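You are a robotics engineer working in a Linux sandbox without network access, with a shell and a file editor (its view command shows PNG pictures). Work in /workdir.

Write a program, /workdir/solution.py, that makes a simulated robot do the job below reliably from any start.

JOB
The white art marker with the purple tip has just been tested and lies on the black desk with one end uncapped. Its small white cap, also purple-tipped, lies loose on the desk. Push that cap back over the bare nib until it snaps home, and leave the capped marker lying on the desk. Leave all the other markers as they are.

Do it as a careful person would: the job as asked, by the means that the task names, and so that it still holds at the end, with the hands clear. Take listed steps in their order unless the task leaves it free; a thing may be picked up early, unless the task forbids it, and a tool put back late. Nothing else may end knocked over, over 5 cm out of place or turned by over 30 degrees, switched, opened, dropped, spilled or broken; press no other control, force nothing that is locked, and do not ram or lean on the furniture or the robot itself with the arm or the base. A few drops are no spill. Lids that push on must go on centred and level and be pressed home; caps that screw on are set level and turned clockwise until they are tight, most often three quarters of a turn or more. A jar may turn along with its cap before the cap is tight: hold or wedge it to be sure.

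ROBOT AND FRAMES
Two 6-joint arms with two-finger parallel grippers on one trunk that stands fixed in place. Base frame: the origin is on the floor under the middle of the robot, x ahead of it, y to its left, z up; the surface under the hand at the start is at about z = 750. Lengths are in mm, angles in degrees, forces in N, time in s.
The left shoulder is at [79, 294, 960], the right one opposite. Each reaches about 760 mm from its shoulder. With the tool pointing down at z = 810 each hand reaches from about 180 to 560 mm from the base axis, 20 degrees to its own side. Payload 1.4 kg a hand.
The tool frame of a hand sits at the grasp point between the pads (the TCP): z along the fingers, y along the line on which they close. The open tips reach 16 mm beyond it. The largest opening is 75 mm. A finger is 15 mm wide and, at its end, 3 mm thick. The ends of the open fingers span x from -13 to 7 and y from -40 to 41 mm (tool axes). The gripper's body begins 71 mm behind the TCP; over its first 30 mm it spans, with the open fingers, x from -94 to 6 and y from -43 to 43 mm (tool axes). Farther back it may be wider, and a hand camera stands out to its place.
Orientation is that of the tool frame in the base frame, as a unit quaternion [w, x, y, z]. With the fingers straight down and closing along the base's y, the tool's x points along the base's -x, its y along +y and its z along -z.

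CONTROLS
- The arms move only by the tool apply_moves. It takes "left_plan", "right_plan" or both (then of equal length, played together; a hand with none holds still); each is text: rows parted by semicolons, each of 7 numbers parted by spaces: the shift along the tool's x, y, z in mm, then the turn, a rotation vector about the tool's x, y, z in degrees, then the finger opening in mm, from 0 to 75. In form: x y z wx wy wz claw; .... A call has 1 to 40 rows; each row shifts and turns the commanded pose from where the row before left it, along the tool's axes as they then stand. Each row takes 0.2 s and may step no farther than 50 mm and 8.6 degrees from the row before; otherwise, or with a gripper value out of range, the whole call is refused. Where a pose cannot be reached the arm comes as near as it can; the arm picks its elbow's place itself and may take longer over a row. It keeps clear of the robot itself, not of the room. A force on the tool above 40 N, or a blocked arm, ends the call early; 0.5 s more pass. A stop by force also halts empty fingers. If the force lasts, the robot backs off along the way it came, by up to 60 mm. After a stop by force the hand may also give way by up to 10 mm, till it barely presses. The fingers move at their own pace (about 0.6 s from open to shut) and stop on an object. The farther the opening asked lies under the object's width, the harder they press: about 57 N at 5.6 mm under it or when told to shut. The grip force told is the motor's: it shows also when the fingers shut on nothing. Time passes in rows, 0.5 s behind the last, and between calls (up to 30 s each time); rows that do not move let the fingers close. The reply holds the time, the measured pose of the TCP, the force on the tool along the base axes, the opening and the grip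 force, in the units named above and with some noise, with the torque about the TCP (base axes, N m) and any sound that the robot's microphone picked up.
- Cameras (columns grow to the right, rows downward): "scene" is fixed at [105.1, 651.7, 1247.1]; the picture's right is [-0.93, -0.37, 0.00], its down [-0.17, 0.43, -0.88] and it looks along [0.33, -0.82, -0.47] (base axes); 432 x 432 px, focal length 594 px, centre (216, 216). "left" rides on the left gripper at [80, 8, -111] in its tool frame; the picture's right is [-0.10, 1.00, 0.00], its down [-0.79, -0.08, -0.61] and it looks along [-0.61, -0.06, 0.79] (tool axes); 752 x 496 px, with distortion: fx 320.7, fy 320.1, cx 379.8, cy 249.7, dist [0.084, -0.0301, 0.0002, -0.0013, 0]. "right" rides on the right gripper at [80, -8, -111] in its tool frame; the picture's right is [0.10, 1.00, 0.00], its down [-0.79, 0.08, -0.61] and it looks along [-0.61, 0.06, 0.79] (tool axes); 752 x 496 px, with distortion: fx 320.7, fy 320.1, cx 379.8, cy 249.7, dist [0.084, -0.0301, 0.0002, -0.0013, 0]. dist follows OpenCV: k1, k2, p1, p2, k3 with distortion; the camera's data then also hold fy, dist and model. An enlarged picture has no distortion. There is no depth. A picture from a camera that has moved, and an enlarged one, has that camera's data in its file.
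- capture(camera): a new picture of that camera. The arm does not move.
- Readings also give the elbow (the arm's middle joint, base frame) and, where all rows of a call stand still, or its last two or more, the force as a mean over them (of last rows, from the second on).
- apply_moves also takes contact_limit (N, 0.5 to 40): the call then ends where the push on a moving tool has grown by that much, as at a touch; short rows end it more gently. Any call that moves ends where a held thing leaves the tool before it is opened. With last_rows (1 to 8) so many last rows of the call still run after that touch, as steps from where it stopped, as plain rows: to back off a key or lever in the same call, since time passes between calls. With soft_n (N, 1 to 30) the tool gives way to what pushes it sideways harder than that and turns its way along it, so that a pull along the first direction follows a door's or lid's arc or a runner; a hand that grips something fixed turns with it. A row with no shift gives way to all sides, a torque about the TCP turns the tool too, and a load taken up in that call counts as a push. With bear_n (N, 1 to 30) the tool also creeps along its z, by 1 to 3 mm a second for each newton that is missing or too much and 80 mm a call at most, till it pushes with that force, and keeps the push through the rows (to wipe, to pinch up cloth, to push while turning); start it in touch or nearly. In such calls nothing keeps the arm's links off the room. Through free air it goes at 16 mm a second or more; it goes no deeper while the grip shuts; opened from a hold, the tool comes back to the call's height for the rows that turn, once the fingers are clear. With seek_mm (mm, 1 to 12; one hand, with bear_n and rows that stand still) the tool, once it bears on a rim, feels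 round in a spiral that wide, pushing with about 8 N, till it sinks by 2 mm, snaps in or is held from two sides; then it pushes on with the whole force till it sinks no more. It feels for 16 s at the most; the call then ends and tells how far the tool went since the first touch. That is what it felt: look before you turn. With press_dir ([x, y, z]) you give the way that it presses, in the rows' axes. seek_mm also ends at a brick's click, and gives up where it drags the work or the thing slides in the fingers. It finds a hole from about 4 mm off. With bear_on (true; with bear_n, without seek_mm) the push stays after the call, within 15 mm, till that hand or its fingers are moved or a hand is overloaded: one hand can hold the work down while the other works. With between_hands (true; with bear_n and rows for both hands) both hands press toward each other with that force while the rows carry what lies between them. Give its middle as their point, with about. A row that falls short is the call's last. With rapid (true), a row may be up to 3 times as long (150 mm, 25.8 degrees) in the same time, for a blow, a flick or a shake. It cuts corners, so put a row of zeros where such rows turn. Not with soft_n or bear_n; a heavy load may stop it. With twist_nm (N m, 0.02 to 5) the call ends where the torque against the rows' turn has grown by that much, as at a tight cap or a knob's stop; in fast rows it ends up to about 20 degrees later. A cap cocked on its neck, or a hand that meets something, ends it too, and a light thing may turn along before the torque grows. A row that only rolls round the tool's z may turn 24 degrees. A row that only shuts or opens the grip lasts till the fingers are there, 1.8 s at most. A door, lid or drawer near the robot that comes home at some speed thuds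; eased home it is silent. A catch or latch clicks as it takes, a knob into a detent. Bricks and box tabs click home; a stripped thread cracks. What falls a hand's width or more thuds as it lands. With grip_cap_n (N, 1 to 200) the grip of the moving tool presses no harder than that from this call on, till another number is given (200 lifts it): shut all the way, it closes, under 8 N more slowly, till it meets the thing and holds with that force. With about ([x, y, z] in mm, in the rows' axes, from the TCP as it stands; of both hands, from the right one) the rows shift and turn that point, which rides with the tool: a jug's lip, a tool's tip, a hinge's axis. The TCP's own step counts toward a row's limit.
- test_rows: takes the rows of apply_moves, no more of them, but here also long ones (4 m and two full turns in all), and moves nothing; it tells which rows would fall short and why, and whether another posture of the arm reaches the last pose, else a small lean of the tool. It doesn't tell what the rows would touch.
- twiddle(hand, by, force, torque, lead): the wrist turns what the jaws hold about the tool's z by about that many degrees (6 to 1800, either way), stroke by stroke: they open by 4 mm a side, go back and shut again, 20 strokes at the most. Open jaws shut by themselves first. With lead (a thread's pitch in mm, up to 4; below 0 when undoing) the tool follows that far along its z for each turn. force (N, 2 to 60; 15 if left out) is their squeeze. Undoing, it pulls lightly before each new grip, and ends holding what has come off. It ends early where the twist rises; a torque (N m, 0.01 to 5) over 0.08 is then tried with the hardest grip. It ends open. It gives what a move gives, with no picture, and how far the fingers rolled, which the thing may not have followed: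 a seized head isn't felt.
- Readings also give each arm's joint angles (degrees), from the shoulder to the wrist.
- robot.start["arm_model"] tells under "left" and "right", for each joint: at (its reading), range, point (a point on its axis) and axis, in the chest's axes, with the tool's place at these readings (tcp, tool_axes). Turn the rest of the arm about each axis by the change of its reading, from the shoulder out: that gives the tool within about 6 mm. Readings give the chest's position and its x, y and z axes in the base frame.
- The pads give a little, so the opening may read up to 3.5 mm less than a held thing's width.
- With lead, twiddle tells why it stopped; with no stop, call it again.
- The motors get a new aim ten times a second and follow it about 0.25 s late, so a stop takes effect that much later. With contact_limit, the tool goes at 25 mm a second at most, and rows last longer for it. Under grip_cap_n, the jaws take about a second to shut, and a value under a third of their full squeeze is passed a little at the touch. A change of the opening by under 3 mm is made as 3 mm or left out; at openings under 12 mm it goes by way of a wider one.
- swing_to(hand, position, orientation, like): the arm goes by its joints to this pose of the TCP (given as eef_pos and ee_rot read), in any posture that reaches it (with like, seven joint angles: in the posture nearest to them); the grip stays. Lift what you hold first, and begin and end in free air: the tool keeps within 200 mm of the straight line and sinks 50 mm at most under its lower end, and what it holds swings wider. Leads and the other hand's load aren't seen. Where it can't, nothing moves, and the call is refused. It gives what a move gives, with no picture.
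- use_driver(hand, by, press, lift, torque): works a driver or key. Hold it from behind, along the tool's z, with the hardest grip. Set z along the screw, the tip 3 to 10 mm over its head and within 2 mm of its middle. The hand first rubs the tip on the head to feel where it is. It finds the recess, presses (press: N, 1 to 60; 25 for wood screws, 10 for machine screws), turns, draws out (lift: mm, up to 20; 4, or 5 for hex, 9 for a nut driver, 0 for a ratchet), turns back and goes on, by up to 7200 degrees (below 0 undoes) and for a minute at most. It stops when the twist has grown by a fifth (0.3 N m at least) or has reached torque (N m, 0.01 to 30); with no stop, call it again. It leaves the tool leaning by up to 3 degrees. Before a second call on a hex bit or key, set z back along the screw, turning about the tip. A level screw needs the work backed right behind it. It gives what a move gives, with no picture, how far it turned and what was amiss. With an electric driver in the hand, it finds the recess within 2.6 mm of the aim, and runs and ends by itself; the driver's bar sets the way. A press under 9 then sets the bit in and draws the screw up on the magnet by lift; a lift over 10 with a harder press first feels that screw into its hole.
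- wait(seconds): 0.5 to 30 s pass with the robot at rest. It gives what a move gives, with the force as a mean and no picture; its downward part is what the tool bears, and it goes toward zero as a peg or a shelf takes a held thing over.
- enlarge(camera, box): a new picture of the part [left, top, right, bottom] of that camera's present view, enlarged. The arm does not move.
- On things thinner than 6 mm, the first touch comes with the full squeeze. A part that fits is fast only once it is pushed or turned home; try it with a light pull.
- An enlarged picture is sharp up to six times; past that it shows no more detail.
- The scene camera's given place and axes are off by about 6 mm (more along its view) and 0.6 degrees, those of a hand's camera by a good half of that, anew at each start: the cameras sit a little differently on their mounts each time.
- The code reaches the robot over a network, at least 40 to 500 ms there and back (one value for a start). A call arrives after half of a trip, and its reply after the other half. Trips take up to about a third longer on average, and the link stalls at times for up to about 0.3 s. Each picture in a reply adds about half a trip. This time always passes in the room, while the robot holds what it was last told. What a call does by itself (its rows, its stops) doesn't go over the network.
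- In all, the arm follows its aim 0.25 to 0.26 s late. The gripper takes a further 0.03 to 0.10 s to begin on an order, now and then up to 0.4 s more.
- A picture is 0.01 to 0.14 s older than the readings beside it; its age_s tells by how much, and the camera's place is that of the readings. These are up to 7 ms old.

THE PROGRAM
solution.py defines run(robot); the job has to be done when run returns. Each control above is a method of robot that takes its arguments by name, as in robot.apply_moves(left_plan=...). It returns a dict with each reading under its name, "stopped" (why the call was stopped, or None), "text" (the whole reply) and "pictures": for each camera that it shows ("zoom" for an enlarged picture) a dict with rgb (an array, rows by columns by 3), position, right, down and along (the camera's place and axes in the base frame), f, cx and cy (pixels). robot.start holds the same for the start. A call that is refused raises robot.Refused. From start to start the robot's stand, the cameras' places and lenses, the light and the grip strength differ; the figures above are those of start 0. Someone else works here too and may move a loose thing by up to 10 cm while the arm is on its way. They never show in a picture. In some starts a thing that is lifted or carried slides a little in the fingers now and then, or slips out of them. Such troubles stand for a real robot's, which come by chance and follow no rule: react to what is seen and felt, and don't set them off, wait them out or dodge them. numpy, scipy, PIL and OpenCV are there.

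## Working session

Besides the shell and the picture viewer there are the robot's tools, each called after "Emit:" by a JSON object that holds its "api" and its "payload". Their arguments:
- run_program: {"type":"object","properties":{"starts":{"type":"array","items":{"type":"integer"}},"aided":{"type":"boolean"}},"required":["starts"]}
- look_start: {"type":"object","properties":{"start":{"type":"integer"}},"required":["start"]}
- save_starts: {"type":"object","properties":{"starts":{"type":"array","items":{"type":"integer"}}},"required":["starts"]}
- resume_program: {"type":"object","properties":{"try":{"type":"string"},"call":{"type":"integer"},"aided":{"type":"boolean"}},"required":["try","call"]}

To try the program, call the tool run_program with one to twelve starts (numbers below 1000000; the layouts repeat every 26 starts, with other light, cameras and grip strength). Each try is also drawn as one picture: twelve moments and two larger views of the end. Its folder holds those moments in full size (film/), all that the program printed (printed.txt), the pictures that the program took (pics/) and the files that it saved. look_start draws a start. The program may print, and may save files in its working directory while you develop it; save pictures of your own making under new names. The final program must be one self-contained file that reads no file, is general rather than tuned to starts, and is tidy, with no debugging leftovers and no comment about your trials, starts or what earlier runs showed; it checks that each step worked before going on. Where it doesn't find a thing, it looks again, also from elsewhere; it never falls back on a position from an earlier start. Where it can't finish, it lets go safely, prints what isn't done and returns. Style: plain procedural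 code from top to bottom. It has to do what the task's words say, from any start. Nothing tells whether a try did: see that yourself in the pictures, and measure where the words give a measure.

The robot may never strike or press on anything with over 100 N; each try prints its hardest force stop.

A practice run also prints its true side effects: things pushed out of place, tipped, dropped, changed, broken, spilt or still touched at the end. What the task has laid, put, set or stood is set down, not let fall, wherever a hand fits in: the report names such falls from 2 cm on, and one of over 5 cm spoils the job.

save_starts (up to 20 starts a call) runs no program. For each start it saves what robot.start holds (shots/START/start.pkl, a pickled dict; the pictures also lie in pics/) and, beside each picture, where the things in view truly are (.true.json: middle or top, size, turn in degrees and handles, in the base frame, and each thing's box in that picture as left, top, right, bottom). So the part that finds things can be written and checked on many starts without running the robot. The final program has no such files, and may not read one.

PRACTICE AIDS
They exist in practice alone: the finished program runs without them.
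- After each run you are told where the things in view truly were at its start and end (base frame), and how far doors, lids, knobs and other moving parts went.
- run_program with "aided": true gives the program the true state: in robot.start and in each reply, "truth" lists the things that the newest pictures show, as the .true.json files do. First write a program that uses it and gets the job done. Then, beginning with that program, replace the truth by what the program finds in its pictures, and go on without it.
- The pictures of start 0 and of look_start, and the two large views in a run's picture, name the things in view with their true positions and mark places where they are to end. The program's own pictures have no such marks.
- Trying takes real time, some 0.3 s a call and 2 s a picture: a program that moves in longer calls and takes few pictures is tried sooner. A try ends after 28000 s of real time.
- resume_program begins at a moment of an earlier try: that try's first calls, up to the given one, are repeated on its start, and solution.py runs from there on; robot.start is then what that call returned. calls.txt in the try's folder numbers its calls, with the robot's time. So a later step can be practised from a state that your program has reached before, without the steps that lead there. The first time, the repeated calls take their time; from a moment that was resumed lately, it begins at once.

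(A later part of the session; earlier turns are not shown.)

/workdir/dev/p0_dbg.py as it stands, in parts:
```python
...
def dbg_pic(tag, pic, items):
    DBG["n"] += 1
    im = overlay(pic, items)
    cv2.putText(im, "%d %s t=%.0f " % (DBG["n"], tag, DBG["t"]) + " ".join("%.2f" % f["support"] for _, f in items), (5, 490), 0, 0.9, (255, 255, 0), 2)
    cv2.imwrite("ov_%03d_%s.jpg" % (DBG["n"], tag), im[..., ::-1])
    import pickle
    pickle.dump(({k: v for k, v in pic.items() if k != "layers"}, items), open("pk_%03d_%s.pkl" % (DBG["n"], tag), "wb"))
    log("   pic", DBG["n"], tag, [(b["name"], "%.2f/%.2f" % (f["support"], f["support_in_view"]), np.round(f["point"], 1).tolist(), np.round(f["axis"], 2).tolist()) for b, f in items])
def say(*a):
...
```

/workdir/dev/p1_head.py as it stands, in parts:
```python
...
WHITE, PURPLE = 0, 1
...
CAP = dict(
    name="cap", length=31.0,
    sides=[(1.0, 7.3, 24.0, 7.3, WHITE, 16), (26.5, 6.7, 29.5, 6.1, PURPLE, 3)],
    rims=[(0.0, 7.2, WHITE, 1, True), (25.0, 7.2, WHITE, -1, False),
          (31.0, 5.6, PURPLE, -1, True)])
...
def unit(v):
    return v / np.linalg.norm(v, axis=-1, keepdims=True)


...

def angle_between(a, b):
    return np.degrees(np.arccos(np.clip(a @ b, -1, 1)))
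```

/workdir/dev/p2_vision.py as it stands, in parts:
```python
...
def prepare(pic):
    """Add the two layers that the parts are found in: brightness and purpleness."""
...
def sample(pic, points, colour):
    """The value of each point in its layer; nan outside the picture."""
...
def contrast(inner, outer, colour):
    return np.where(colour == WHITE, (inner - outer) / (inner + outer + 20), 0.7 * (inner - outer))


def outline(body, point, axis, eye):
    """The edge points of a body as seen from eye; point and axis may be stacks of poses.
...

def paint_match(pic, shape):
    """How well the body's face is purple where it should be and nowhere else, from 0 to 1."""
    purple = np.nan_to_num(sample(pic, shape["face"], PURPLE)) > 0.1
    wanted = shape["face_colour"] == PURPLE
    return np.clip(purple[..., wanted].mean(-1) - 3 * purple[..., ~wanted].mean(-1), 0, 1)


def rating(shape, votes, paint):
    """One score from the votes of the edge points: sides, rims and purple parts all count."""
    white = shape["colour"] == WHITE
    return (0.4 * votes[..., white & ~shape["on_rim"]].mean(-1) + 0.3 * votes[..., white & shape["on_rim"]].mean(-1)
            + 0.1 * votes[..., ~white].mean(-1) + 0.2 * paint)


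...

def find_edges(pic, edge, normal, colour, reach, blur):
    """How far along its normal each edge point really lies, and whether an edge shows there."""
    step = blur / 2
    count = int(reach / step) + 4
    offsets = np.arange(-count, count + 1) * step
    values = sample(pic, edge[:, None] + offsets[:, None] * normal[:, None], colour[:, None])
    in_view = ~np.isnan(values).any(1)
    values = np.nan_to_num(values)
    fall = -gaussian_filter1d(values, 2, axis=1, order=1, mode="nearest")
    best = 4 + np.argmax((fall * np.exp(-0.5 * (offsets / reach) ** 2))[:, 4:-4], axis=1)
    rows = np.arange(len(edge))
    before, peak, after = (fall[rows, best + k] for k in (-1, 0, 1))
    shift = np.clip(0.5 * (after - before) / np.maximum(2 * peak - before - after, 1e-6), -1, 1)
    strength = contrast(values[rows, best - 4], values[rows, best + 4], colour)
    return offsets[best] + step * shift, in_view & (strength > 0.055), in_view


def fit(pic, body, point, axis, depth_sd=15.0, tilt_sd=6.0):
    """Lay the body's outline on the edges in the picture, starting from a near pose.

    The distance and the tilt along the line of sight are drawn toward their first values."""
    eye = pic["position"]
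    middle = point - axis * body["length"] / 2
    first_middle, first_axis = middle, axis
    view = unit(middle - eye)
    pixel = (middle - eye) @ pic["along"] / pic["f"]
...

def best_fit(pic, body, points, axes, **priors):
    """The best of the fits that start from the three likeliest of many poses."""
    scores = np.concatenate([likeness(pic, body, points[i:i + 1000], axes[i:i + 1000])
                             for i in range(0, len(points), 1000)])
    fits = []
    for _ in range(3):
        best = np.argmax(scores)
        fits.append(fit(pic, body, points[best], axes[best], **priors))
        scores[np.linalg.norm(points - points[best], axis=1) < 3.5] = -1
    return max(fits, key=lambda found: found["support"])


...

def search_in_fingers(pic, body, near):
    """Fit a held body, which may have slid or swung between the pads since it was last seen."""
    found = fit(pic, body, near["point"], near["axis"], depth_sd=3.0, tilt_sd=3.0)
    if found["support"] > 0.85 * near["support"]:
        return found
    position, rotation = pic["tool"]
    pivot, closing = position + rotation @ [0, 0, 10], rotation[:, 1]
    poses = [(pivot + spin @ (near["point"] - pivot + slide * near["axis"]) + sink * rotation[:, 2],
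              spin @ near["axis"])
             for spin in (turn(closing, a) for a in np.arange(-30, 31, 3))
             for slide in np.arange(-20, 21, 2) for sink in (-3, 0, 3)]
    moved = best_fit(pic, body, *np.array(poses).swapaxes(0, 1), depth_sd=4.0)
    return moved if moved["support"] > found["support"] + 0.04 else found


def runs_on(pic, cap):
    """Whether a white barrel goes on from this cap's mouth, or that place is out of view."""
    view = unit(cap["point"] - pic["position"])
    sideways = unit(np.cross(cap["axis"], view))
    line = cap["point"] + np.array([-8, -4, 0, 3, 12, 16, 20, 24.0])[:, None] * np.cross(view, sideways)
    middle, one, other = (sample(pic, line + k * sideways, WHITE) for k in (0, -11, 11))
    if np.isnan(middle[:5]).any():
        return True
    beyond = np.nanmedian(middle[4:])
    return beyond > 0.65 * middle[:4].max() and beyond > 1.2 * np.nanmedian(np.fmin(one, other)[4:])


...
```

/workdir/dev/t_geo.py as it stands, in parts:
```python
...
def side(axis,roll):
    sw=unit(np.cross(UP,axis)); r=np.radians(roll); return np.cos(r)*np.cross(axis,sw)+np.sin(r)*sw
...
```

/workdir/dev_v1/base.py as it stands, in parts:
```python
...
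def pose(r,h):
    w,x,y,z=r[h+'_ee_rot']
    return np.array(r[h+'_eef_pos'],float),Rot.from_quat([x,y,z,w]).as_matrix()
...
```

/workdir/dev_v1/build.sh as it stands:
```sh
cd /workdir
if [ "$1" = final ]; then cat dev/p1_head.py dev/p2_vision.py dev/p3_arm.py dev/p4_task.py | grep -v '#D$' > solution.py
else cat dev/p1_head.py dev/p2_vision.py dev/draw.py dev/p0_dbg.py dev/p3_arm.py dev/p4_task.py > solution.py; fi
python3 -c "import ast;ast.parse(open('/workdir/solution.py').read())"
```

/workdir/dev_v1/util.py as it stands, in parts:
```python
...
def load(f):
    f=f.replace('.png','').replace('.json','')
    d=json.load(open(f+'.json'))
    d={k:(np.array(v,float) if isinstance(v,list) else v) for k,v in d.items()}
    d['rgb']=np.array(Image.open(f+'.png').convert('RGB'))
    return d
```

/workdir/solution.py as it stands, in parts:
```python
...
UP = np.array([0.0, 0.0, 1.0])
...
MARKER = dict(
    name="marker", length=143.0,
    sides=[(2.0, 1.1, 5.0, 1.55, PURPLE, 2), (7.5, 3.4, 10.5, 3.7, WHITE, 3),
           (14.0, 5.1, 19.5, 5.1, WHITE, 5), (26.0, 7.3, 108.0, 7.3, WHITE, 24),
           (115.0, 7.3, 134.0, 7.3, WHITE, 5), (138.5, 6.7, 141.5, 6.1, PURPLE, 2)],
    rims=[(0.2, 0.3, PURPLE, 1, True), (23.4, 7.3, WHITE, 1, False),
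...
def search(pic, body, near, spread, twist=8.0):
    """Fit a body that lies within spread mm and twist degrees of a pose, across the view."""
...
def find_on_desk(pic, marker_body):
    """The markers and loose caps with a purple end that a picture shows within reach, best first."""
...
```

View /tmp/m.png

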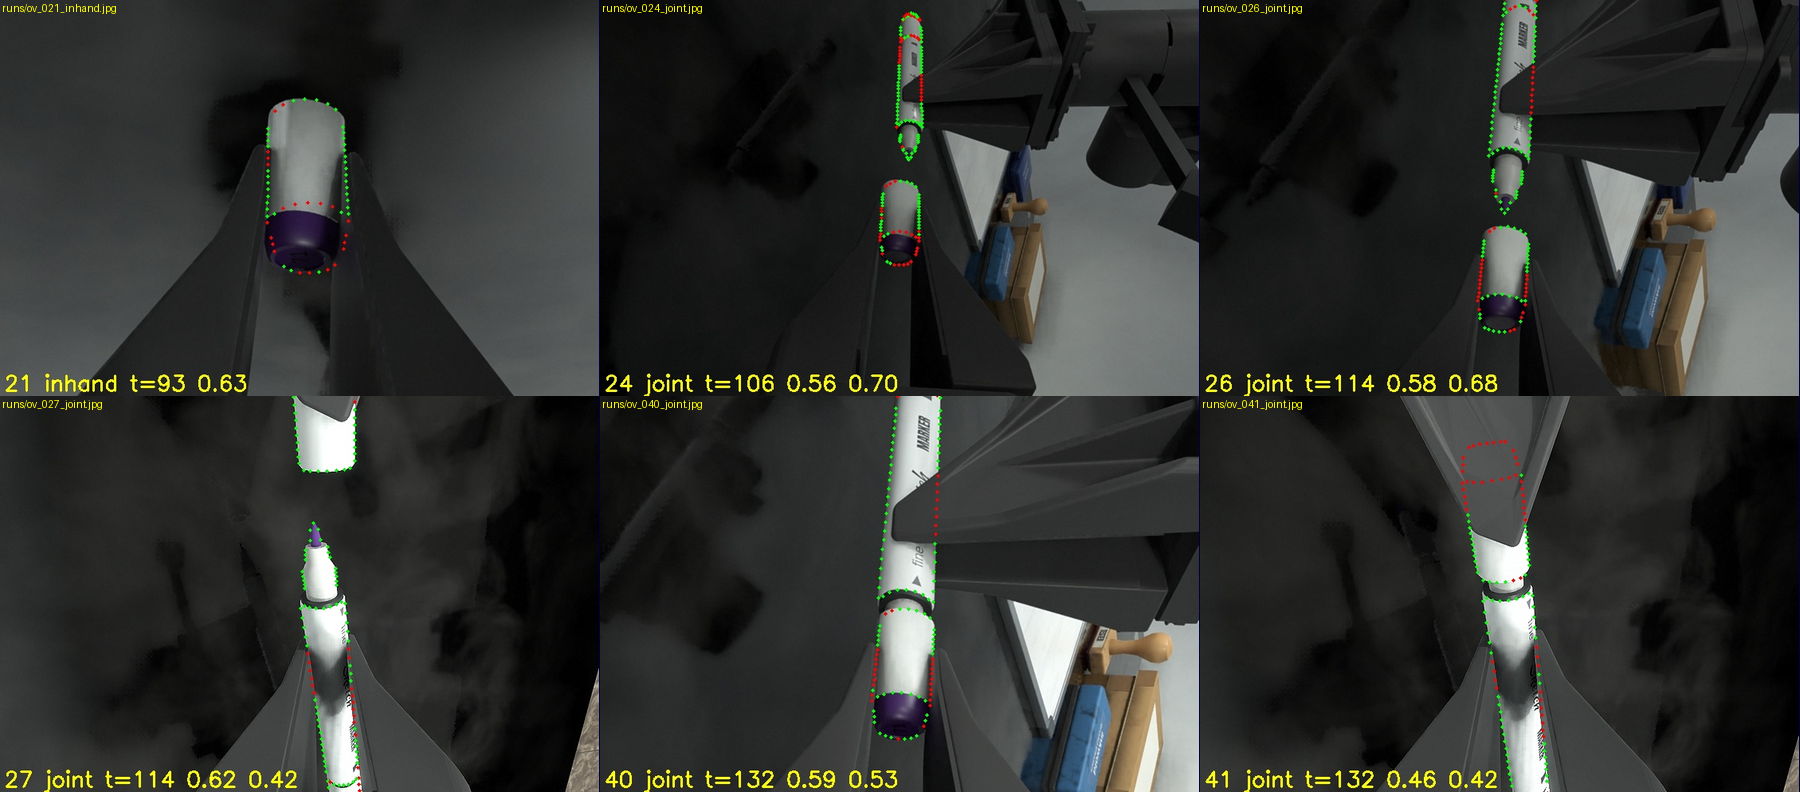

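```bash
cd /workdir && cp -r dev dev_v2 && python3 - <<'EOF'
import re
p='dev/p1_head.py'; s=open(p).read()
s=s.replace('''    sides=[(1.0, 7.3, 24.0, 7.3, WHITE, 16), (26.5, 6.7, 29.5, 6.1, PURPLE, 3)],''','''    sides=[(1.0, 7.3, 8.5, 7.3, WHITE, 8), (10.5, 7.3, 24.0, 7.3, WHITE, 8), (26.5, 6.7, 29.5, 6.1, PURPLE, 3)],''')
s=s.replace('''def angle_between(a, b):
    return np.degrees(np.arccos(np.clip(a @ b, -1, 1)))
''','''def angle_between(a, b):
    return np.degrees(np.arccos(np.clip(a @ b, -1, 1)))


def stretch(body, low, high):
    """The body with only those of its edges that lie between two places along it."""
    return dict(body, sides=[side for side in body["sides"] if low <= side[0] and side[2] <= high],
                rims=[rim for rim in body["rims"] if low <= rim[0] <= high])
''')
open(p,'w').write(s)

p='dev/p2_vision.py'; s=open(p).read()
a=s.index('def paint_match'); b=s.index('def find_edges')
s=s[:a]+'''def rating(pic, shape, votes):
    """A score up to 1 from the votes of the edge points on the sides, the rims and the purple
    parts, and from whether the body's face is purple where it should be and nowhere else."""
    white = shape["colour"] == WHITE
    sides, rims = (votes[..., white & (shape["on_rim"] == on_rim)].mean(-1) for on_rim in (False, True))
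    wanted = shape["face_colour"] == PURPLE
    if not wanted.any():
        return 0.6 * sides + 0.4 * rims
    purple = np.nan_to_num(sample(pic, shape["face"], PURPLE)) > 0.1
    paint = np.clip(purple[..., wanted].mean(-1) - 3 * purple[..., ~wanted].mean(-1), 0, 1)
    return 0.4 * sides + 0.3 * rims + 0.1 * votes[..., ~white].mean(-1) + 0.2 * paint


def likeness(pic, body, points, axes):
    """A rough score for each of many poses."""
    shape = outline(body, points, axes, pic["position"])
    inner, outer = (sample(pic, shape["points"] + k * shape["normals"], shape["colour"]) for k in (-1.5, 1.5))
    return rating(pic, shape, np.nan_to_num(np.tanh(contrast(inner, outer, shape["colour"]) / 0.2)))


'''+s[b:]
s=s.replace('''    return offsets[best] + step * shift, in_view & (strength > 0.055), in_view
''','''    return offsets[best] + step * shift, in_view & (strength > 0.055)
''')
a=s.index('def fit('); b=s.index('def best_fit')
s=s[:a]+'''def fit(pic, body, point, axis, depth_sd=15.0, tilt_sd=6.0, in_fingers=False):
    """Lay the body's outline on the edges in the picture, starting from a near pose.

    The distance and the tilt along the line of sight are drawn toward their first values, and
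    a body in the fingers is drawn to the plane midway between the pads."""
    eye = pic["position"]
    middle = point - axis * body["length"] / 2
    first_middle, first_axis = middle, axis
    view = unit(middle - eye)
    pixel = (middle - eye) @ pic["along"] / pic["f"]
    prior = np.diag(1 / np.array([30, 30, 30, np.radians(tilt_sd), np.radians(30), 0.06, 0.4, 0.4]))
    prior[:3, :3] += np.outer(view, view) / depth_sd
    lobes = np.zeros(3)
    for reach in (4.0, 3.0, 2.2, 1.5, 1.2, 0.9, 0.9):
        shape = outline(body, middle + axis * body["length"] / 2, axis, eye)
        normal = shape["normals"]
        edge = shape["points"] + (shape["lobes"] @ lobes)[:, None] * normal
        offset, seen = find_edges(pic, edge, normal, shape["colour"], max(reach, 2 * pixel),
                                  max(0.7 * pixel, 0.12 * reach))
        sideways = unit(np.cross(axis, view))
        inward = np.cross(sideways, axis)
        moment = np.cross(edge - middle, normal)
        jacobian = np.c_[normal, moment @ sideways, moment @ inward, shape["lobes"]]
        back = np.cross(axis, first_axis)
        ties, pull = prior, prior @ np.r_[first_middle - middle, back @ sideways, back @ inward, -lobes]
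        if in_fingers:
            position, closing = pic["tool"][0], pic["tool"][1][:, 1]
            swing = np.cross(axis, closing)
            ties = np.r_[ties, [np.r_[closing, 0, 0, 0, 0, 0] / 0.2,
                                np.r_[0, 0, 0, swing @ sideways, swing @ inward, 0, 0, 0] / np.radians(0.4)]]
            pull = np.r_[pull, closing @ (position - middle) / 0.2, -closing @ axis / np.radians(0.4)]
        change = np.zeros(8)
        for scale in (reach, reach / 2, reach / 3, reach / 4):
            weight = seen / (1 + ((offset - jacobian @ change) / scale) ** 2) / 0.6
            change = np.linalg.lstsq(np.r_[jacobian * weight[:, None], ties],
                                     np.r_[offset * weight, pull], rcond=None)[0]
        middle = middle + change[:3]
        axis = Rotation.from_rotvec(change[3] * sideways + change[4] * inward).apply(axis)
        lobes += change[5:]
    matched = seen & (np.abs(offset - jacobian @ change) < max(0.5, 0.7 * pixel))
    return dict(point=middle + axis * body["length"] / 2, axis=axis, pic=pic,
                held=matched, lobes=lobes,  #D
                support=rating(pic, shape, matched))


'''+s[b:]
a=s.index('def search_in_fingers'); b=s.index('def runs_on')
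s=s[:a]+'''def search_in_fingers(pic, body, near):
    """Fit a held body, which may have slid or swung between the pads since it was last seen."""
    found = fit(pic, body, near["point"], near["axis"], depth_sd=1.5, tilt_sd=2.0, in_fingers=True)
    if found["support"] > 0.72:
        return found
    position, rotation = pic["tool"]
    pivot, closing = position + rotation @ [0, 0, 10], rotation[:, 1]
    poses = [(pivot + spin @ (near["point"] - pivot + slide * near["axis"]) + sink * rotation[:, 2],
              spin @ near["axis"])
             for spin in (turn(closing, a) for a in np.arange(-30, 31, 3))
             for slide in np.arange(-20, 21, 2) for sink in (-3, 0, 3)]
    moved = best_fit(pic, body, *np.array(poses).swapaxes(0, 1), depth_sd=3.0, in_fingers=True)
    return moved if moved["support"] > found["support"] + 0.1 else found


'''+s[b:]
open(p,'w').write(s)
p='dev/p0_dbg.py'; s=open(p).read()
s=s.replace('''"%.2f/%.2f" % (f["support"], f["support_in_view"])''','''"%.2f" % f["support"]''')
s=s.replace('''pickle.dump(({k: v for k, v in pic.items() if k != "layers"}, items)''','''pickle.dump(({k: v for k, v in pic.items() if k != "layers"}, [(b, {k: v for k, v in f.items() if k != "pic"}) for b, f in items])''')
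open(p,'w').write(s)
EOF
bash dev/build.sh
cat > dev/t_hand.py <<'EOF'
import sys, pickle, glob, os
sys.path.insert(0,'/workdir'); os.chdir('/tmp')
from solution import *
def tool_frame(pic,f):
    p,r=pic['tool']; return r.T@(f['point']-p), r.T@f['axis']
def d(pic,f):
    a,b=tool_frame(pic,f); return '%s lean %5.1f y%5.1f s %.2f'%(a,np.degrees(np.arctan2(b[0],b[2])),np.degrees(b[1]),f['support'])
for run in sys.argv[1:]:
    ref=None; n=0
    for fn in sorted(glob.glob('/workdir/runs/%s/pk_*.pkl'%run)):
        pic,items=pickle.load(open(fn,'rb'))
        if not items or items[0][0]['name']!='cap': continue
        if 'close' in fn:
            pic=prepare(pic); f=fit(pic,CAP,items[0][1]['point'],items[0][1]['axis'],tilt_sd=5)
            a,b=tool_frame(pic,f); ref=(a*[1,0,1],unit(b*[1,0,1])); last=d(pic,f); n=0; continue
        if not ('inhand' in fn or 'joint' in fn): continue
        n+=1
        if n==1: print(run,'ref',last)
        if n>9: continue
        pic=prepare(pic)
        p,r=pic['tool']
        near=dict(point=p+r@ref[0],axis=r@ref[1])
        f=fit(pic,CAP,near['point'],near['axis'],depth_sd=1.5,tilt_sd=2,in_fingers=True)
        g=search_in_fingers(pic,CAP,near)
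        print(fn[-14:-4],d(pic,f),f['lobes'],'| srch',d(pic,g) if g['support']>f['support'] else '-')
EOF
python3 dev/t_hand.py 007_start0 008_start2 008_start3 008_start4 008_start5 008_start6 008_start8
```

```text
008_start2 ref [ 4.92 -0.38 24.52] lean  19.4 y  1.1 s 0.89
024_inhand [ 3.81  0.02 23.78] lean  19.1 y  0.0 s 0.75 [ 0.   -0.   -0.27] | srch -
026_inhand [ 3.75  0.02 23.86] lean  19.0 y  0.0 s 0.68 [ 0.    0.03 -0.29] | srch -
_027_joint [ 3.86  0.03 23.82] lean  19.1 y  0.0 s 0.62 [ 0.    0.03 -0.28] | srch -
_028_joint [ 3.75 -0.   23.93] lean  19.2 y  0.0 s 0.59 [ 0.    0.05 -0.19] | srch -
_029_joint [ 3.75  0.02 23.96] lean  19.0 y  0.0 s 0.60 [-0.    0.06 -0.24] | srch -
_031_joint [ 3.74  0.01 23.96] lean  19.1 y  0.0 s 0.59 [-0.    0.03 -0.25] | srch -
_033_joint [ 3.76  0.04 23.88] lean  19.0 y  0.0 s 0.60 [-0.    0.07 -0.27] | srch -
_035_joint [ 3.7   0.02 23.96] lean  19.0 y  0.0 s 0.63 [-0.    0.06 -0.23] | srch -
_037_joint [ 3.72  0.03 23.92] lean  19.0 y  0.0 s 0.58 [-0.    0.04 -0.27] | srch -
008_start3 ref [ 5.53  0.52 26.64] lean  21.3 y -1.2 s 0.97
021_inhand [ 4.98 -0.03 26.35] lean  21.3 y -0.0 s 0.77 [ 0.   -0.06 -0.19] | srch -
023_inhand [ 4.98  0.06 26.36] lean  21.3 y  0.0 s 0.77 [-0.01 -0.01 -0.35] | srch -
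_024_joint [ 5.07  0.05 26.34] lean  21.4 y -0.0 s 0.79 [-0.01 -0.05 -0.34] | srch -
_025_joint [ 5.    0.02 26.41] lean  21.3 y  0.0 s 0.75 [-0.01 -0.05 -0.29] | srch -
_026_joint [ 5.02  0.01 26.33] lean  21.3 y  0.0 s 0.69 [-0.   -0.06 -0.25] | srch -
_028_joint [ 5.    0.02 26.37] lean  21.3 y  0.0 s 0.76 [-0.   -0.04 -0.29] | srch -
_030_joint [ 5.    0.02 26.4 ] lean  21.4 y  0.0 s 0.78 [-0.   -0.06 -0.27] | srch -
_032_joint [ 4.98  0.02 26.4 ] lean  21.3 y  0.0 s 0.78 [-0.   -0.05 -0.26] | srch -
_034_joint [ 4.96  0.03 26.38] lean  21.2 y  0.0 s 0.72 [-0.   -0.04 -0.26] | srch -
008_start4 ref [ 5.13  0.51 27.95] lean  22.2 y -0.6 s 0.94
018_inhand [ 4.91  0.03 27.63] lean  22.4 y  0.0 s 0.78 [ 0.   -0.18 -0.09] | srch -
020_inhand [ 4.92  0.04 27.56] lean  22.3 y  0.0 s 0.70 [ 0.01 -0.17 -0.11] | srch -
_021_joint [ 5.02  0.1  27.42] lean  22.5 y  0.0 s 0.71 [ 0.   -0.11 -0.16] | srch -
_022_joint [ 4.95  0.09 27.57] lean  22.4 y  0.0 s 0.73 [-0.   -0.11 -0.19] | srch -
_023_joint [ 4.98  0.1  27.52] lean  22.3 y  0.0 s 0.70 [ 0.   -0.13 -0.15] | srch -
_025_joint [ 4.92  0.08 27.59] lean  22.3 y  0.0 s 0.67 [ 0.   -0.14 -0.14] | srch -
_027_joint [ 4.98  0.09 27.54] lean  22.4 y  0.0 s 0.74 [-0.   -0.15 -0.16] | srch -
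_029_joint [ 4.95  0.09 27.58] lean  22.4 y  0.0 s 0.67 [-0.   -0.1  -0.17] | srch -
_031_joint [ 4.88  0.09 27.58] lean  22.3 y  0.1 s 0.71 [-0.   -0.12 -0.2 ] | srch -
008_start5 ref [ 1.61 -4.33 26.02] lean  21.1 y -3.3 s 0.96
020_inhand [ 1.33  0.04 26.02] lean  21.0 y  0.0 s 0.77 [-0.   -0.02 -0.26] | srch -
022_inhand [ 1.27  0.01 26.11] lean  21.0 y  0.0 s 0.75 [-0.01  0.05 -0.25] | srch -
_023_joint [ 1.39 -0.01 25.97] lean  21.1 y  0.0 s 0.77 [-0.    0.02 -0.19] | srch -
_024_joint [ 1.36 -0.02 26.05] lean  21.1 y  0.0 s 0.77 [-0.    0.02 -0.2 ] | srch -
_025_joint [ 1.4  -0.01 26.04] lean  21.1 y  0.0 s 0.76 [-0.    0.01 -0.19] | srch -
_027_joint [ 1.37  0.   26.13] lean  21.1 y  0.0 s 0.77 [-0.01  0.   -0.21] | srch -
_029_joint [ 1.38 -0.01 26.11] lean  21.0 y -0.0 s 0.76 [-0.   -0.01 -0.2 ] | srch -
_031_joint [ 1.36 -0.   26.11] lean  21.0 y -0.0 s 0.76 [-0.01  0.01 -0.22] | srch -
_033_joint [ 1.36  0.   26.06] lean  21.1 y  0.0 s 0.77 [-0.    0.02 -0.23] | srch -
008_start6 ref [ 5.49 -2.42 27.34] lean  20.0 y  1.7 s 0.95
019_inhand [ 5.26  0.05 26.98] lean  20.0 y  0.0 s 0.86 [ 0.   -0.1  -0.32] | srch -
021_inhand [ 5.21  0.04 27.03] lean  20.1 y  0.0 s 0.67 [ 0.   -0.05 -0.3 ] | srch -
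_022_joint [ 5.2   0.05 27.06] lean  20.0 y -0.0 s 0.71 [-0.   -0.06 -0.35] | srch -
_023_joint [ 5.15  0.05 27.15] lean  20.0 y  0.0 s 0.66 [-0.   -0.03 -0.32] | srch -
_024_joint [ 5.17  0.01 27.26] lean  20.0 y -0.0 s 0.70 [-0.01 -0.01 -0.3 ] | srch -
_026_joint [ 5.17 -0.03 27.23] lean  20.0 y  0.0 s 0.62 [ 0.   -0.02 -0.21] | srch -
_028_joint [ 5.21 -0.01 27.2 ] lean  20.1 y -0.0 s 0.59 [-0.    0.01 -0.24] | srch -
_030_joint [ 5.15 -0.01 27.29] lean  20.0 y -0.0 s 0.64 [-0.   -0.   -0.23] | srch -
_032_joint [ 5.16 -0.   27.33] lean  20.0 y -0.0 s 0.61 [-0.01 -0.02 -0.28] | srch -
008_start8 ref [ 7.51  1.01 24.84] lean  19.0 y -1.0 s 0.96
018_inhand [ 6.06 -0.06 24.14] lean  18.9 y -0.0 s 0.75 [ 0.   -0.06 -0.11] | srch -
020_inhand [ 5.91 -0.04 24.25] lean  18.7 y -0.0 s 0.63 [-0.    0.03 -0.2 ] | srch -
_021_joint [ 5.9  -0.04 24.22] lean  18.7 y  0.0 s 0.78 [-0.    0.05 -0.19] | srch -
_022_joint [ 5.95 -0.03 24.24] lean  18.7 y  0.0 s 0.63 [-0.    0.02 -0.19] | srch -
_023_joint [ 5.91 -0.02 24.34] lean  18.6 y -0.0 s 0.68 [-0.01 -0.01 -0.23] | srch -
_025_joint [ 5.92 -0.03 24.24] lean  18.6 y -0.0 s 0.63 [-0.    0.02 -0.22] | srch -
_027_joint [ 5.94 -0.02 24.25] lean  18.6 y  0.0 s 0.61 [-0.    0.01 -0.19] | srch -
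_029_joint [ 5.93 -0.01 24.2 ] lean  18.6 y  0.0 s 0.61 [-0.    0.03 -0.19] | srch -
_031_joint [ 5.9  -0.02 24.32] lean  18.6 y  0.0 s 0.64 [-0.   -0.03 -0.21] | srch -
```

```bash
cd /workdir && cat > dev/t_face.py <<'EOF'
import sys, pickle, glob, os
sys.path.insert(0,'/workdir'); os.chdir('/tmp')
from solution import *
for run in sys.argv[1:]:
    print(run)
    for fn in sorted(glob.glob('/workdir/runs/%s/pk_*joint.pkl'%run))[:22]:
        pic,items=pickle.load(open(fn,'rb')); pic=prepare(pic)
        own,face=items[0][1],items[1][1]
        if items[0][0]['name']=='cap':
            gap=(own['point']-face['point'])@face['axis']
            f=search(pic,stretch(MARKER,1-gap,112),face,4.0)
            print(fn[-13:-10],'R gap %5.1f'%gap,'sup %.2f'%f['support'],f['point']-face['point'],'%.1f'%angle_between(f['axis'],face['axis']))
        else:
            gap=(face['point']-own['point'])@own['axis']
            o=search_in_fingers(pic,stretch(MARKER,1-gap,112),own)
            f=search(pic,stretch(CAP,0,9),dict(face,axis=-own['axis']),4.0)
            ray=unit(f['point']-pic['position']); ac=unit(np.cross(o['axis'],ray))
            print(fn[-13:-10],'        L gap %5.1f'%gap,'own %.2f sup %.2f'%(o['support'],f['support']),'lat new %.2f old %.2f'%((f['point']-o['point'])@ac,(face['point']-own['point'])@ac),'tilt new %.1f old %.1f'%(np.degrees((-f['axis']-o['axis'])@ac),np.degrees((-face['axis']-own['axis'])@ac)),f['point']-face['point'],f['lobes'])
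EOF
python3 dev/t_face.py 008_start3 008_start4 008_start5 008_start6
```

```text
008_start3
024 R gap  52.1 sup 0.88 [ 0.52  1.02 -0.67] 0.4
025 R gap  12.2 sup 0.85 [ 1.01  1.   -0.74] 2.5
026 R gap  10.1 sup 0.87 [-0.66 -0.66  0.46] 0.3
027         L gap  14.0 own 0.89 sup 1.00 lat new -5.28 old -5.30 tilt new -3.4 old -3.3 [ 0.03 -0.02  0.08] [ 0.    0.03 -0.01]
028 R gap   2.9 sup 0.79 [-1.34 -1.58  1.14] 1.2
029         L gap   4.5 own 0.76 sup 1.00 lat new 0.40 old 0.41 tilt new -0.1 old -0.2 [-0.02  0.08 -0.01] [ 0.    0.04 -0.  ]
030 R gap   3.1 sup 0.76 [-1.13 -1.67  1.14] 0.9
031         L gap   4.4 own 0.76 sup 1.00 lat new -0.19 old -0.19 tilt new 0.3 old 0.1 [0.03 0.04 0.14] [ 0.    0.04 -0.  ]
032 R gap  -5.5 sup 0.72 [-1.04 -1.37  0.95] 0.5
033         L gap  -3.2 own 0.68 sup 1.00 lat new -0.08 old -0.10 tilt new 0.5 old 0.6 [0.   0.07 0.02] [ 0.    0.04 -0.01]
034 R gap  -9.6 sup 0.71 [-1.54 -1.56  1.21] 1.6
035         L gap -19.4 own 0.61 sup 0.53 lat new 2.59 old 2.60 tilt new -0.3 old -0.3 [-0.11  0.02 -0.24] [-0.   -0.02 -0.02]
036 R gap -14.3 sup 0.69 [-1.55 -1.42  1.02] 1.5
037         L gap  -8.1 own 0.66 sup 0.94 lat new -1.26 old -1.25 tilt new -0.4 old -0.1 [-0.03  0.01 -0.12] [ 0.    0.04 -0.02]
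038 R gap -12.9 sup 0.73 [-1.27 -1.41  1.04] 0.9
039         L gap  -9.7 own 0.68 sup 0.89 lat new 0.66 old 0.61 tilt new 0.2 old 0.3 [0.04 0.07 0.06] [0.   0.05 0.01]
040 R gap -21.7 sup 0.73 [-2.46 -2.34  1.82] 2.3
041         L gap -17.4 own 0.62 sup 0.89 lat new 0.44 old 0.35 tilt new -0.2 old 0.8 [0.16 0.02 0.16] [0.   0.05 0.01]
008_start4
021 R gap  52.1 sup 0.83 [ 0.92  1.55 -1.09] 0.2
022 R gap  19.4 sup 0.86 [-0.89 -0.79  0.7 ] 0.7
023 R gap   8.2 sup 0.90 [-1.18 -1.31  1.09] 0.3
024         L gap   6.9 own 0.91 sup 1.00 lat new 4.40 old 4.37 tilt new -0.5 old -0.2 [-0.06 -0.02 -0.08] [-0.    0.02 -0.06]
025 R gap   4.8 sup 0.80 [-0.79 -0.81  0.66] 0.4
026         L gap   6.4 own 0.74 sup 1.00 lat new 3.86 old 3.83 tilt new -0.6 old -0.4 [-0.01  0.1   0.15] [ 0.    0.02 -0.07]
027 R gap   8.8 sup 0.68 [-2.48 -2.25  1.66] 2.6
028         L gap   4.5 own 0.78 sup 1.00 lat new -1.66 old -1.74 tilt new 0.2 old 0.6 [0.03 0.03 0.12] [ 0.    0.04 -0.05]
029 R gap   3.0 sup 0.78 [ 1.52  0.68 -0.73] 2.4
030         L gap   4.6 own 0.77 sup 1.00 lat new -0.43 old -0.48 tilt new -0.3 old 0.0 [0.04 0.   0.21] [ 0.    0.03 -0.06]
031 R gap   0.4 sup 0.53 [-0.02  0.08 -0.01] 0.1
032         L gap  -1.2 own 0.68 sup 1.00 lat new -3.95 old -4.04 tilt new -0.6 old 0.0 [0.01 0.01 0.07] [ 0.    0.03 -0.07]
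033 R gap   0.1 sup 0.57 [-0.46 -0.37  0.32] 0.3
034         L gap  -0.4 own 0.62 sup 1.00 lat new 0.67 old 0.63 tilt new -0.7 old -0.6 [-0.03  0.01  0.06] [ 0.    0.03 -0.06]
035 R gap  -1.2 sup 0.73 [-0.24 -0.16  0.2 ] 0.3
036         L gap  -2.5 own 0.69 sup 1.00 lat new -1.26 old -1.31 tilt new -0.0 old -0.1 [ 0.   -0.01  0.15] [ 0.    0.04 -0.05]
037 R gap  -2.3 sup 0.74 [-1.4  -1.26  1.01] 1.1
038         L gap  -2.2 own 0.67 sup 1.00 lat new -0.14 old -0.21 tilt new 0.1 old 0.3 [-0.01 -0.04  0.04] [ 0.    0.04 -0.06]
039 R gap  -7.3 sup 0.71 [-1.65 -1.27  1.12] 1.7
040         L gap  -5.7 own 0.66 sup 0.89 lat new 3.17 old 3.10 tilt new -0.9 old -0.5 [0.04 0.13 0.18] [ 0.    0.01 -0.04]
041 R gap  -8.4 sup 0.76 [-0.9  -0.97  0.75] 0.2
042         L gap  -8.6 own 0.69 sup 0.89 lat new -0.97 old -1.07 tilt new -0.2 old 0.2 [-0.04  0.05 -0.01] [ 0.    0.01 -0.07]
008_start5
023 R gap  52.4 sup 0.87 [ 0.12  0.39 -0.27] 0.2
024 R gap  17.6 sup 0.86 [-2.59 -3.22  2.29] 3.4
025 R gap   9.0 sup 0.82 [ 1.27  1.1  -0.95] 3.0
026         L gap  11.7 own 0.85 sup 0.93 lat new -1.25 old -1.27 tilt new 1.4 old 1.3 [ 0.06 -0.04  0.09] [0.   0.04 0.03]
027 R gap   3.0 sup 0.77 [-0.65 -0.71  0.59] 1.1
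028         L gap   3.4 own 0.73 sup 0.89 lat new 1.39 old 1.34 tilt new 0.0 old 0.1 [ 0.03  0.05 -0.06] [0.   0.05 0.04]
029 R gap   3.5 sup 0.77 [-0.2  -0.3   0.23] 0.2
030         L gap   3.3 own 0.74 sup 0.93 lat new 1.41 old 1.34 tilt new -0.1 old 0.1 [0.1  0.03 0.11] [0.   0.05 0.04]
031 R gap   0.6 sup 0.64 [-1.79 -2.08  1.57] 1.9
032         L gap   2.4 own 0.69 sup 0.89 lat new -0.47 old -0.56 tilt new -0.2 old 0.1 [0.08 0.   0.03] [0.   0.05 0.03]
033 R gap  -3.2 sup 0.64 [-1.31 -1.2   1.08] 2.0
034         L gap  -1.6 own 0.62 sup 0.89 lat new 2.73 old 2.63 tilt new -0.7 old -0.5 [-0.02  0.06 -0.34] [-0.    0.05  0.05]
035 R gap  -2.6 sup 0.69 [-0.27 -0.18  0.21] 0.5
036         L gap  -1.8 own 0.61 sup 0.89 lat new 0.27 old 0.18 tilt new -0.7 old -0.6 [-0.01 -0.01 -0.3 ] [-0.    0.05  0.05]
037 R gap  -6.8 sup 0.72 [-1.47 -1.9   1.4 ] 0.9
038         L gap  -4.4 own 0.63 sup 0.89 lat new 1.05 old 0.97 tilt new -0.2 old -0.5 [-0.18  0.09 -0.8 ] [-0.    0.05  0.06]
039 R gap  -6.6 sup 0.65 [-1.29 -1.12  0.95] 1.9
040         L gap  -3.0 own 0.60 sup 0.83 lat new -0.87 old -0.95 tilt new 0.1 old -0.6 [-0.41  0.16 -1.37] [-0.    0.05  0.04]
041 R gap  -6.8 sup 0.67 [-1.3  -1.58  1.17] 0.8
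042         L gap  -3.3 own 0.62 sup 0.83 lat new -1.23 old -1.42 tilt new 0.1 old 0.3 [-0.58  0.08 -2.31] [-0.    0.05  0.03]
043 R gap  -5.5 sup 0.67 [-1.22 -1.58  1.17] 0.7
044         L gap  -3.2 own 0.61 sup 0.89 lat new 1.32 old 1.25 tilt new 0.5 old -0.1 [-0.23  0.1  -0.88] [-0.    0.05  0.05]
008_start6
022 R gap  51.8 sup 0.80 [ 0.01  0.18 -0.33] 0.5
023 R gap  12.1 sup 0.80 [-0.3  -1.4   0.56] 0.4
024 R gap  16.8 sup 0.86 [ 1.    2.2  -0.95] 2.4
025         L gap  17.2 own 0.90 sup 1.00 lat new -5.87 old -5.88 tilt new 16.0 old 16.0 [-0.02  0.05  0.03] [-0.   -0.02 -0.  ]
026 R gap  -3.4 sup 0.57 [-0.73 -2.26  0.55] 1.9
027         L gap   3.6 own 0.76 sup 1.00 lat new -1.38 old -1.37 tilt new 0.4 old 0.2 [-0.08  0.08 -0.14] [-0.    0.   -0.01]
028 R gap   0.7 sup 0.38 [-3.64 -5.27  0.28] 4.3
029         L gap  -5.4 own 0.66 sup 0.89 lat new 2.32 old 2.25 tilt new -0.5 old -0.2 [0.02 0.08 0.01] [ 0.    0.02 -0.  ]
030 R gap  -6.7 sup 0.61 [-4.27 -7.89  4.1 ] 3.6
031         L gap  -6.7 own 0.69 sup 0.89 lat new -0.61 old -0.69 tilt new 0.1 old 0.1 [0.08 0.01 0.2 ] [0.   0.03 0.01]
032 R gap -13.5 sup 0.59 [-2.36 -4.52  2.14] 2.5
033         L gap  -6.2 own 0.67 sup 0.94 lat new -0.80 old -0.85 tilt new -0.2 old -0.2 [0.04 0.01 0.15] [ 0.    0.03 -0.01]
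034 R gap -12.2 sup 0.54 [-2.1  -4.25  3.12] 2.7
035         L gap  -5.3 own 0.68 sup 0.89 lat new -0.88 old -0.95 tilt new 0.1 old 0.5 [0.03 0.02 0.  ] [ 0.    0.02 -0.  ]
036 R gap  -6.0 sup 0.57 [-3.46 -5.67  2.87] 2.3
037         L gap  -5.5 own 0.70 sup 0.89 lat new -0.00 old -0.09 tilt new -0.9 old -0.5 [0.09 0.03 0.16] [0.   0.02 0.01]
038 R gap -13.5 sup 0.60 [-2.37 -4.14  1.5 ] 2.1
039         L gap  -7.1 own 0.68 sup 0.89 lat new -1.24 old -1.34 tilt new -0.0 old 0.4 [0.1  0.03 0.25] [ 0.    0.02 -0.01]
040 R gap -20.3 sup 0.48 [-4.14  6.35 -0.62] 4.0
041         L gap  -7.1 own 0.67 sup 0.89 lat new -0.63 old -0.72 tilt new -0.0 old 0.2 [0.1  0.01 0.23] [ 0.    0.02 -0.  ]
042 R gap  -8.4 sup 0.58 [-2.61 -2.    0.83] 1.3
043         L gap  -7.7 own 0.68 sup 0.89 lat new 0.14 old 0.08 tilt new -0.1 old 0.1 [ 0.09 -0.02  0.28] [ 0.    0.01 -0.01]
```

```bash
cd /workdir && cat > dev/test_find.py <<'EOF'
import sys,pickle,json,time,os; sys.path.insert(0,'/workdir'); os.chdir('/tmp')
from solution import *
for s in range(26):
    d=pickle.load(open(f'/workdir/shots/{s}/start.pkl','rb'))
    T={t['name']:np.array(t['centre']) for t in json.load(open(f'/workdir/shots/{s}/pics/000_scene.true.json'))['things']}
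    line=f'{s:2d}'
    for h in ('left','right'):
        t=time.time(); pic=prepare(d['pictures'][h]); M,C=find_on_desk(pic,MARKER)
        line+=f' | '
        for m in M: line+=f" M{m['support']:.2f}/{np.linalg.norm(m['point']-T['purple-tipped art marker']-[67,0,0]):.0f}"
        for m in C: line+=f" C{m['support']:.2f}/{np.linalg.norm(m['point']-T['fine end cap']+[0,0,15]):.0f}/{angle_between(m['axis'],-UP):.0f}"
    print(line)
EOF
python3 dev/test_find.py
```

```text
 0 |  M0.88/3 C0.98/13/1 |  M0.86/46 C0.94/38/4
 1 |  M0.88/12 C1.00/28/3 |  M0.88/27 C1.00/21/4
 2 |  |  M0.74/27 C0.93/30/3
 3 |  M0.90/12 C0.96/28/3 |  M0.79/12 C0.92/13/3
 4 |  M0.83/17 C0.91/31/2 |  M0.74/17 C0.84/8/2
 5 |  M0.88/15 C0.96/21/5 |  M0.89/8 C0.98/11/3
 6 |  M0.83/10 C0.92/25/3 |  M0.87/15 C0.93/19/3
 7 |  M0.86/15 C0.95/24/6 |  M0.76/6 C0.92/5/1
 8 |  M0.79/10 C0.98/11/2 |  M0.87/33 C1.00/34/4
 9 |  M0.81/8 C0.99/26/4 |  M0.78/15 C0.96/12/4
10 |  M0.76/24 |  M0.90/19 C0.99/21/4
11 |  M0.89/16 C0.94/26/5 |  M0.90/17 C1.00/18/2
12 |  M0.81/3 C0.94/15/0 |  M0.85/9 C0.93/10/3
13 |  M0.80/15 C0.91/26/2 |  M0.82/6 C0.93/4/2
14 |  M0.89/13 C0.95/25/5 |  C0.97/35/3
15 |  M0.72/20 C0.96/27/2 |  M0.76/5 C0.90/5/3
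16 |  M0.89/10 C0.94/26/6 |  M0.79/38 C0.93/40/6
17 |  M0.68/20 C0.98/32/1 |  M0.74/24 C0.93/32/1
18 |  M0.85/14 C0.98/18/4 |  M0.82/8 C0.95/19/2
19 |  M0.81/31 C0.94/31/5 |  M0.85/33 C0.92/29/6
20 |  M0.83/15 C0.94/31/3 |  M0.83/20 C0.93/20/3
21 |  M0.74/4 C0.93/10/2 |  M0.61/36 C0.85/28/3
22 |  M0.90/14 C0.99/13/3 |  M0.85/15 C0.96/12/3
23 |  C0.94/50/7 |  M0.81/12 C0.90/17/3
24 |  M0.90/9 C1.00/22/4 |  M0.87/8 C1.00/16/3
25 |  M0.84/17 C1.00/25/4 |  M0.71/29 C0.95/24/6
```

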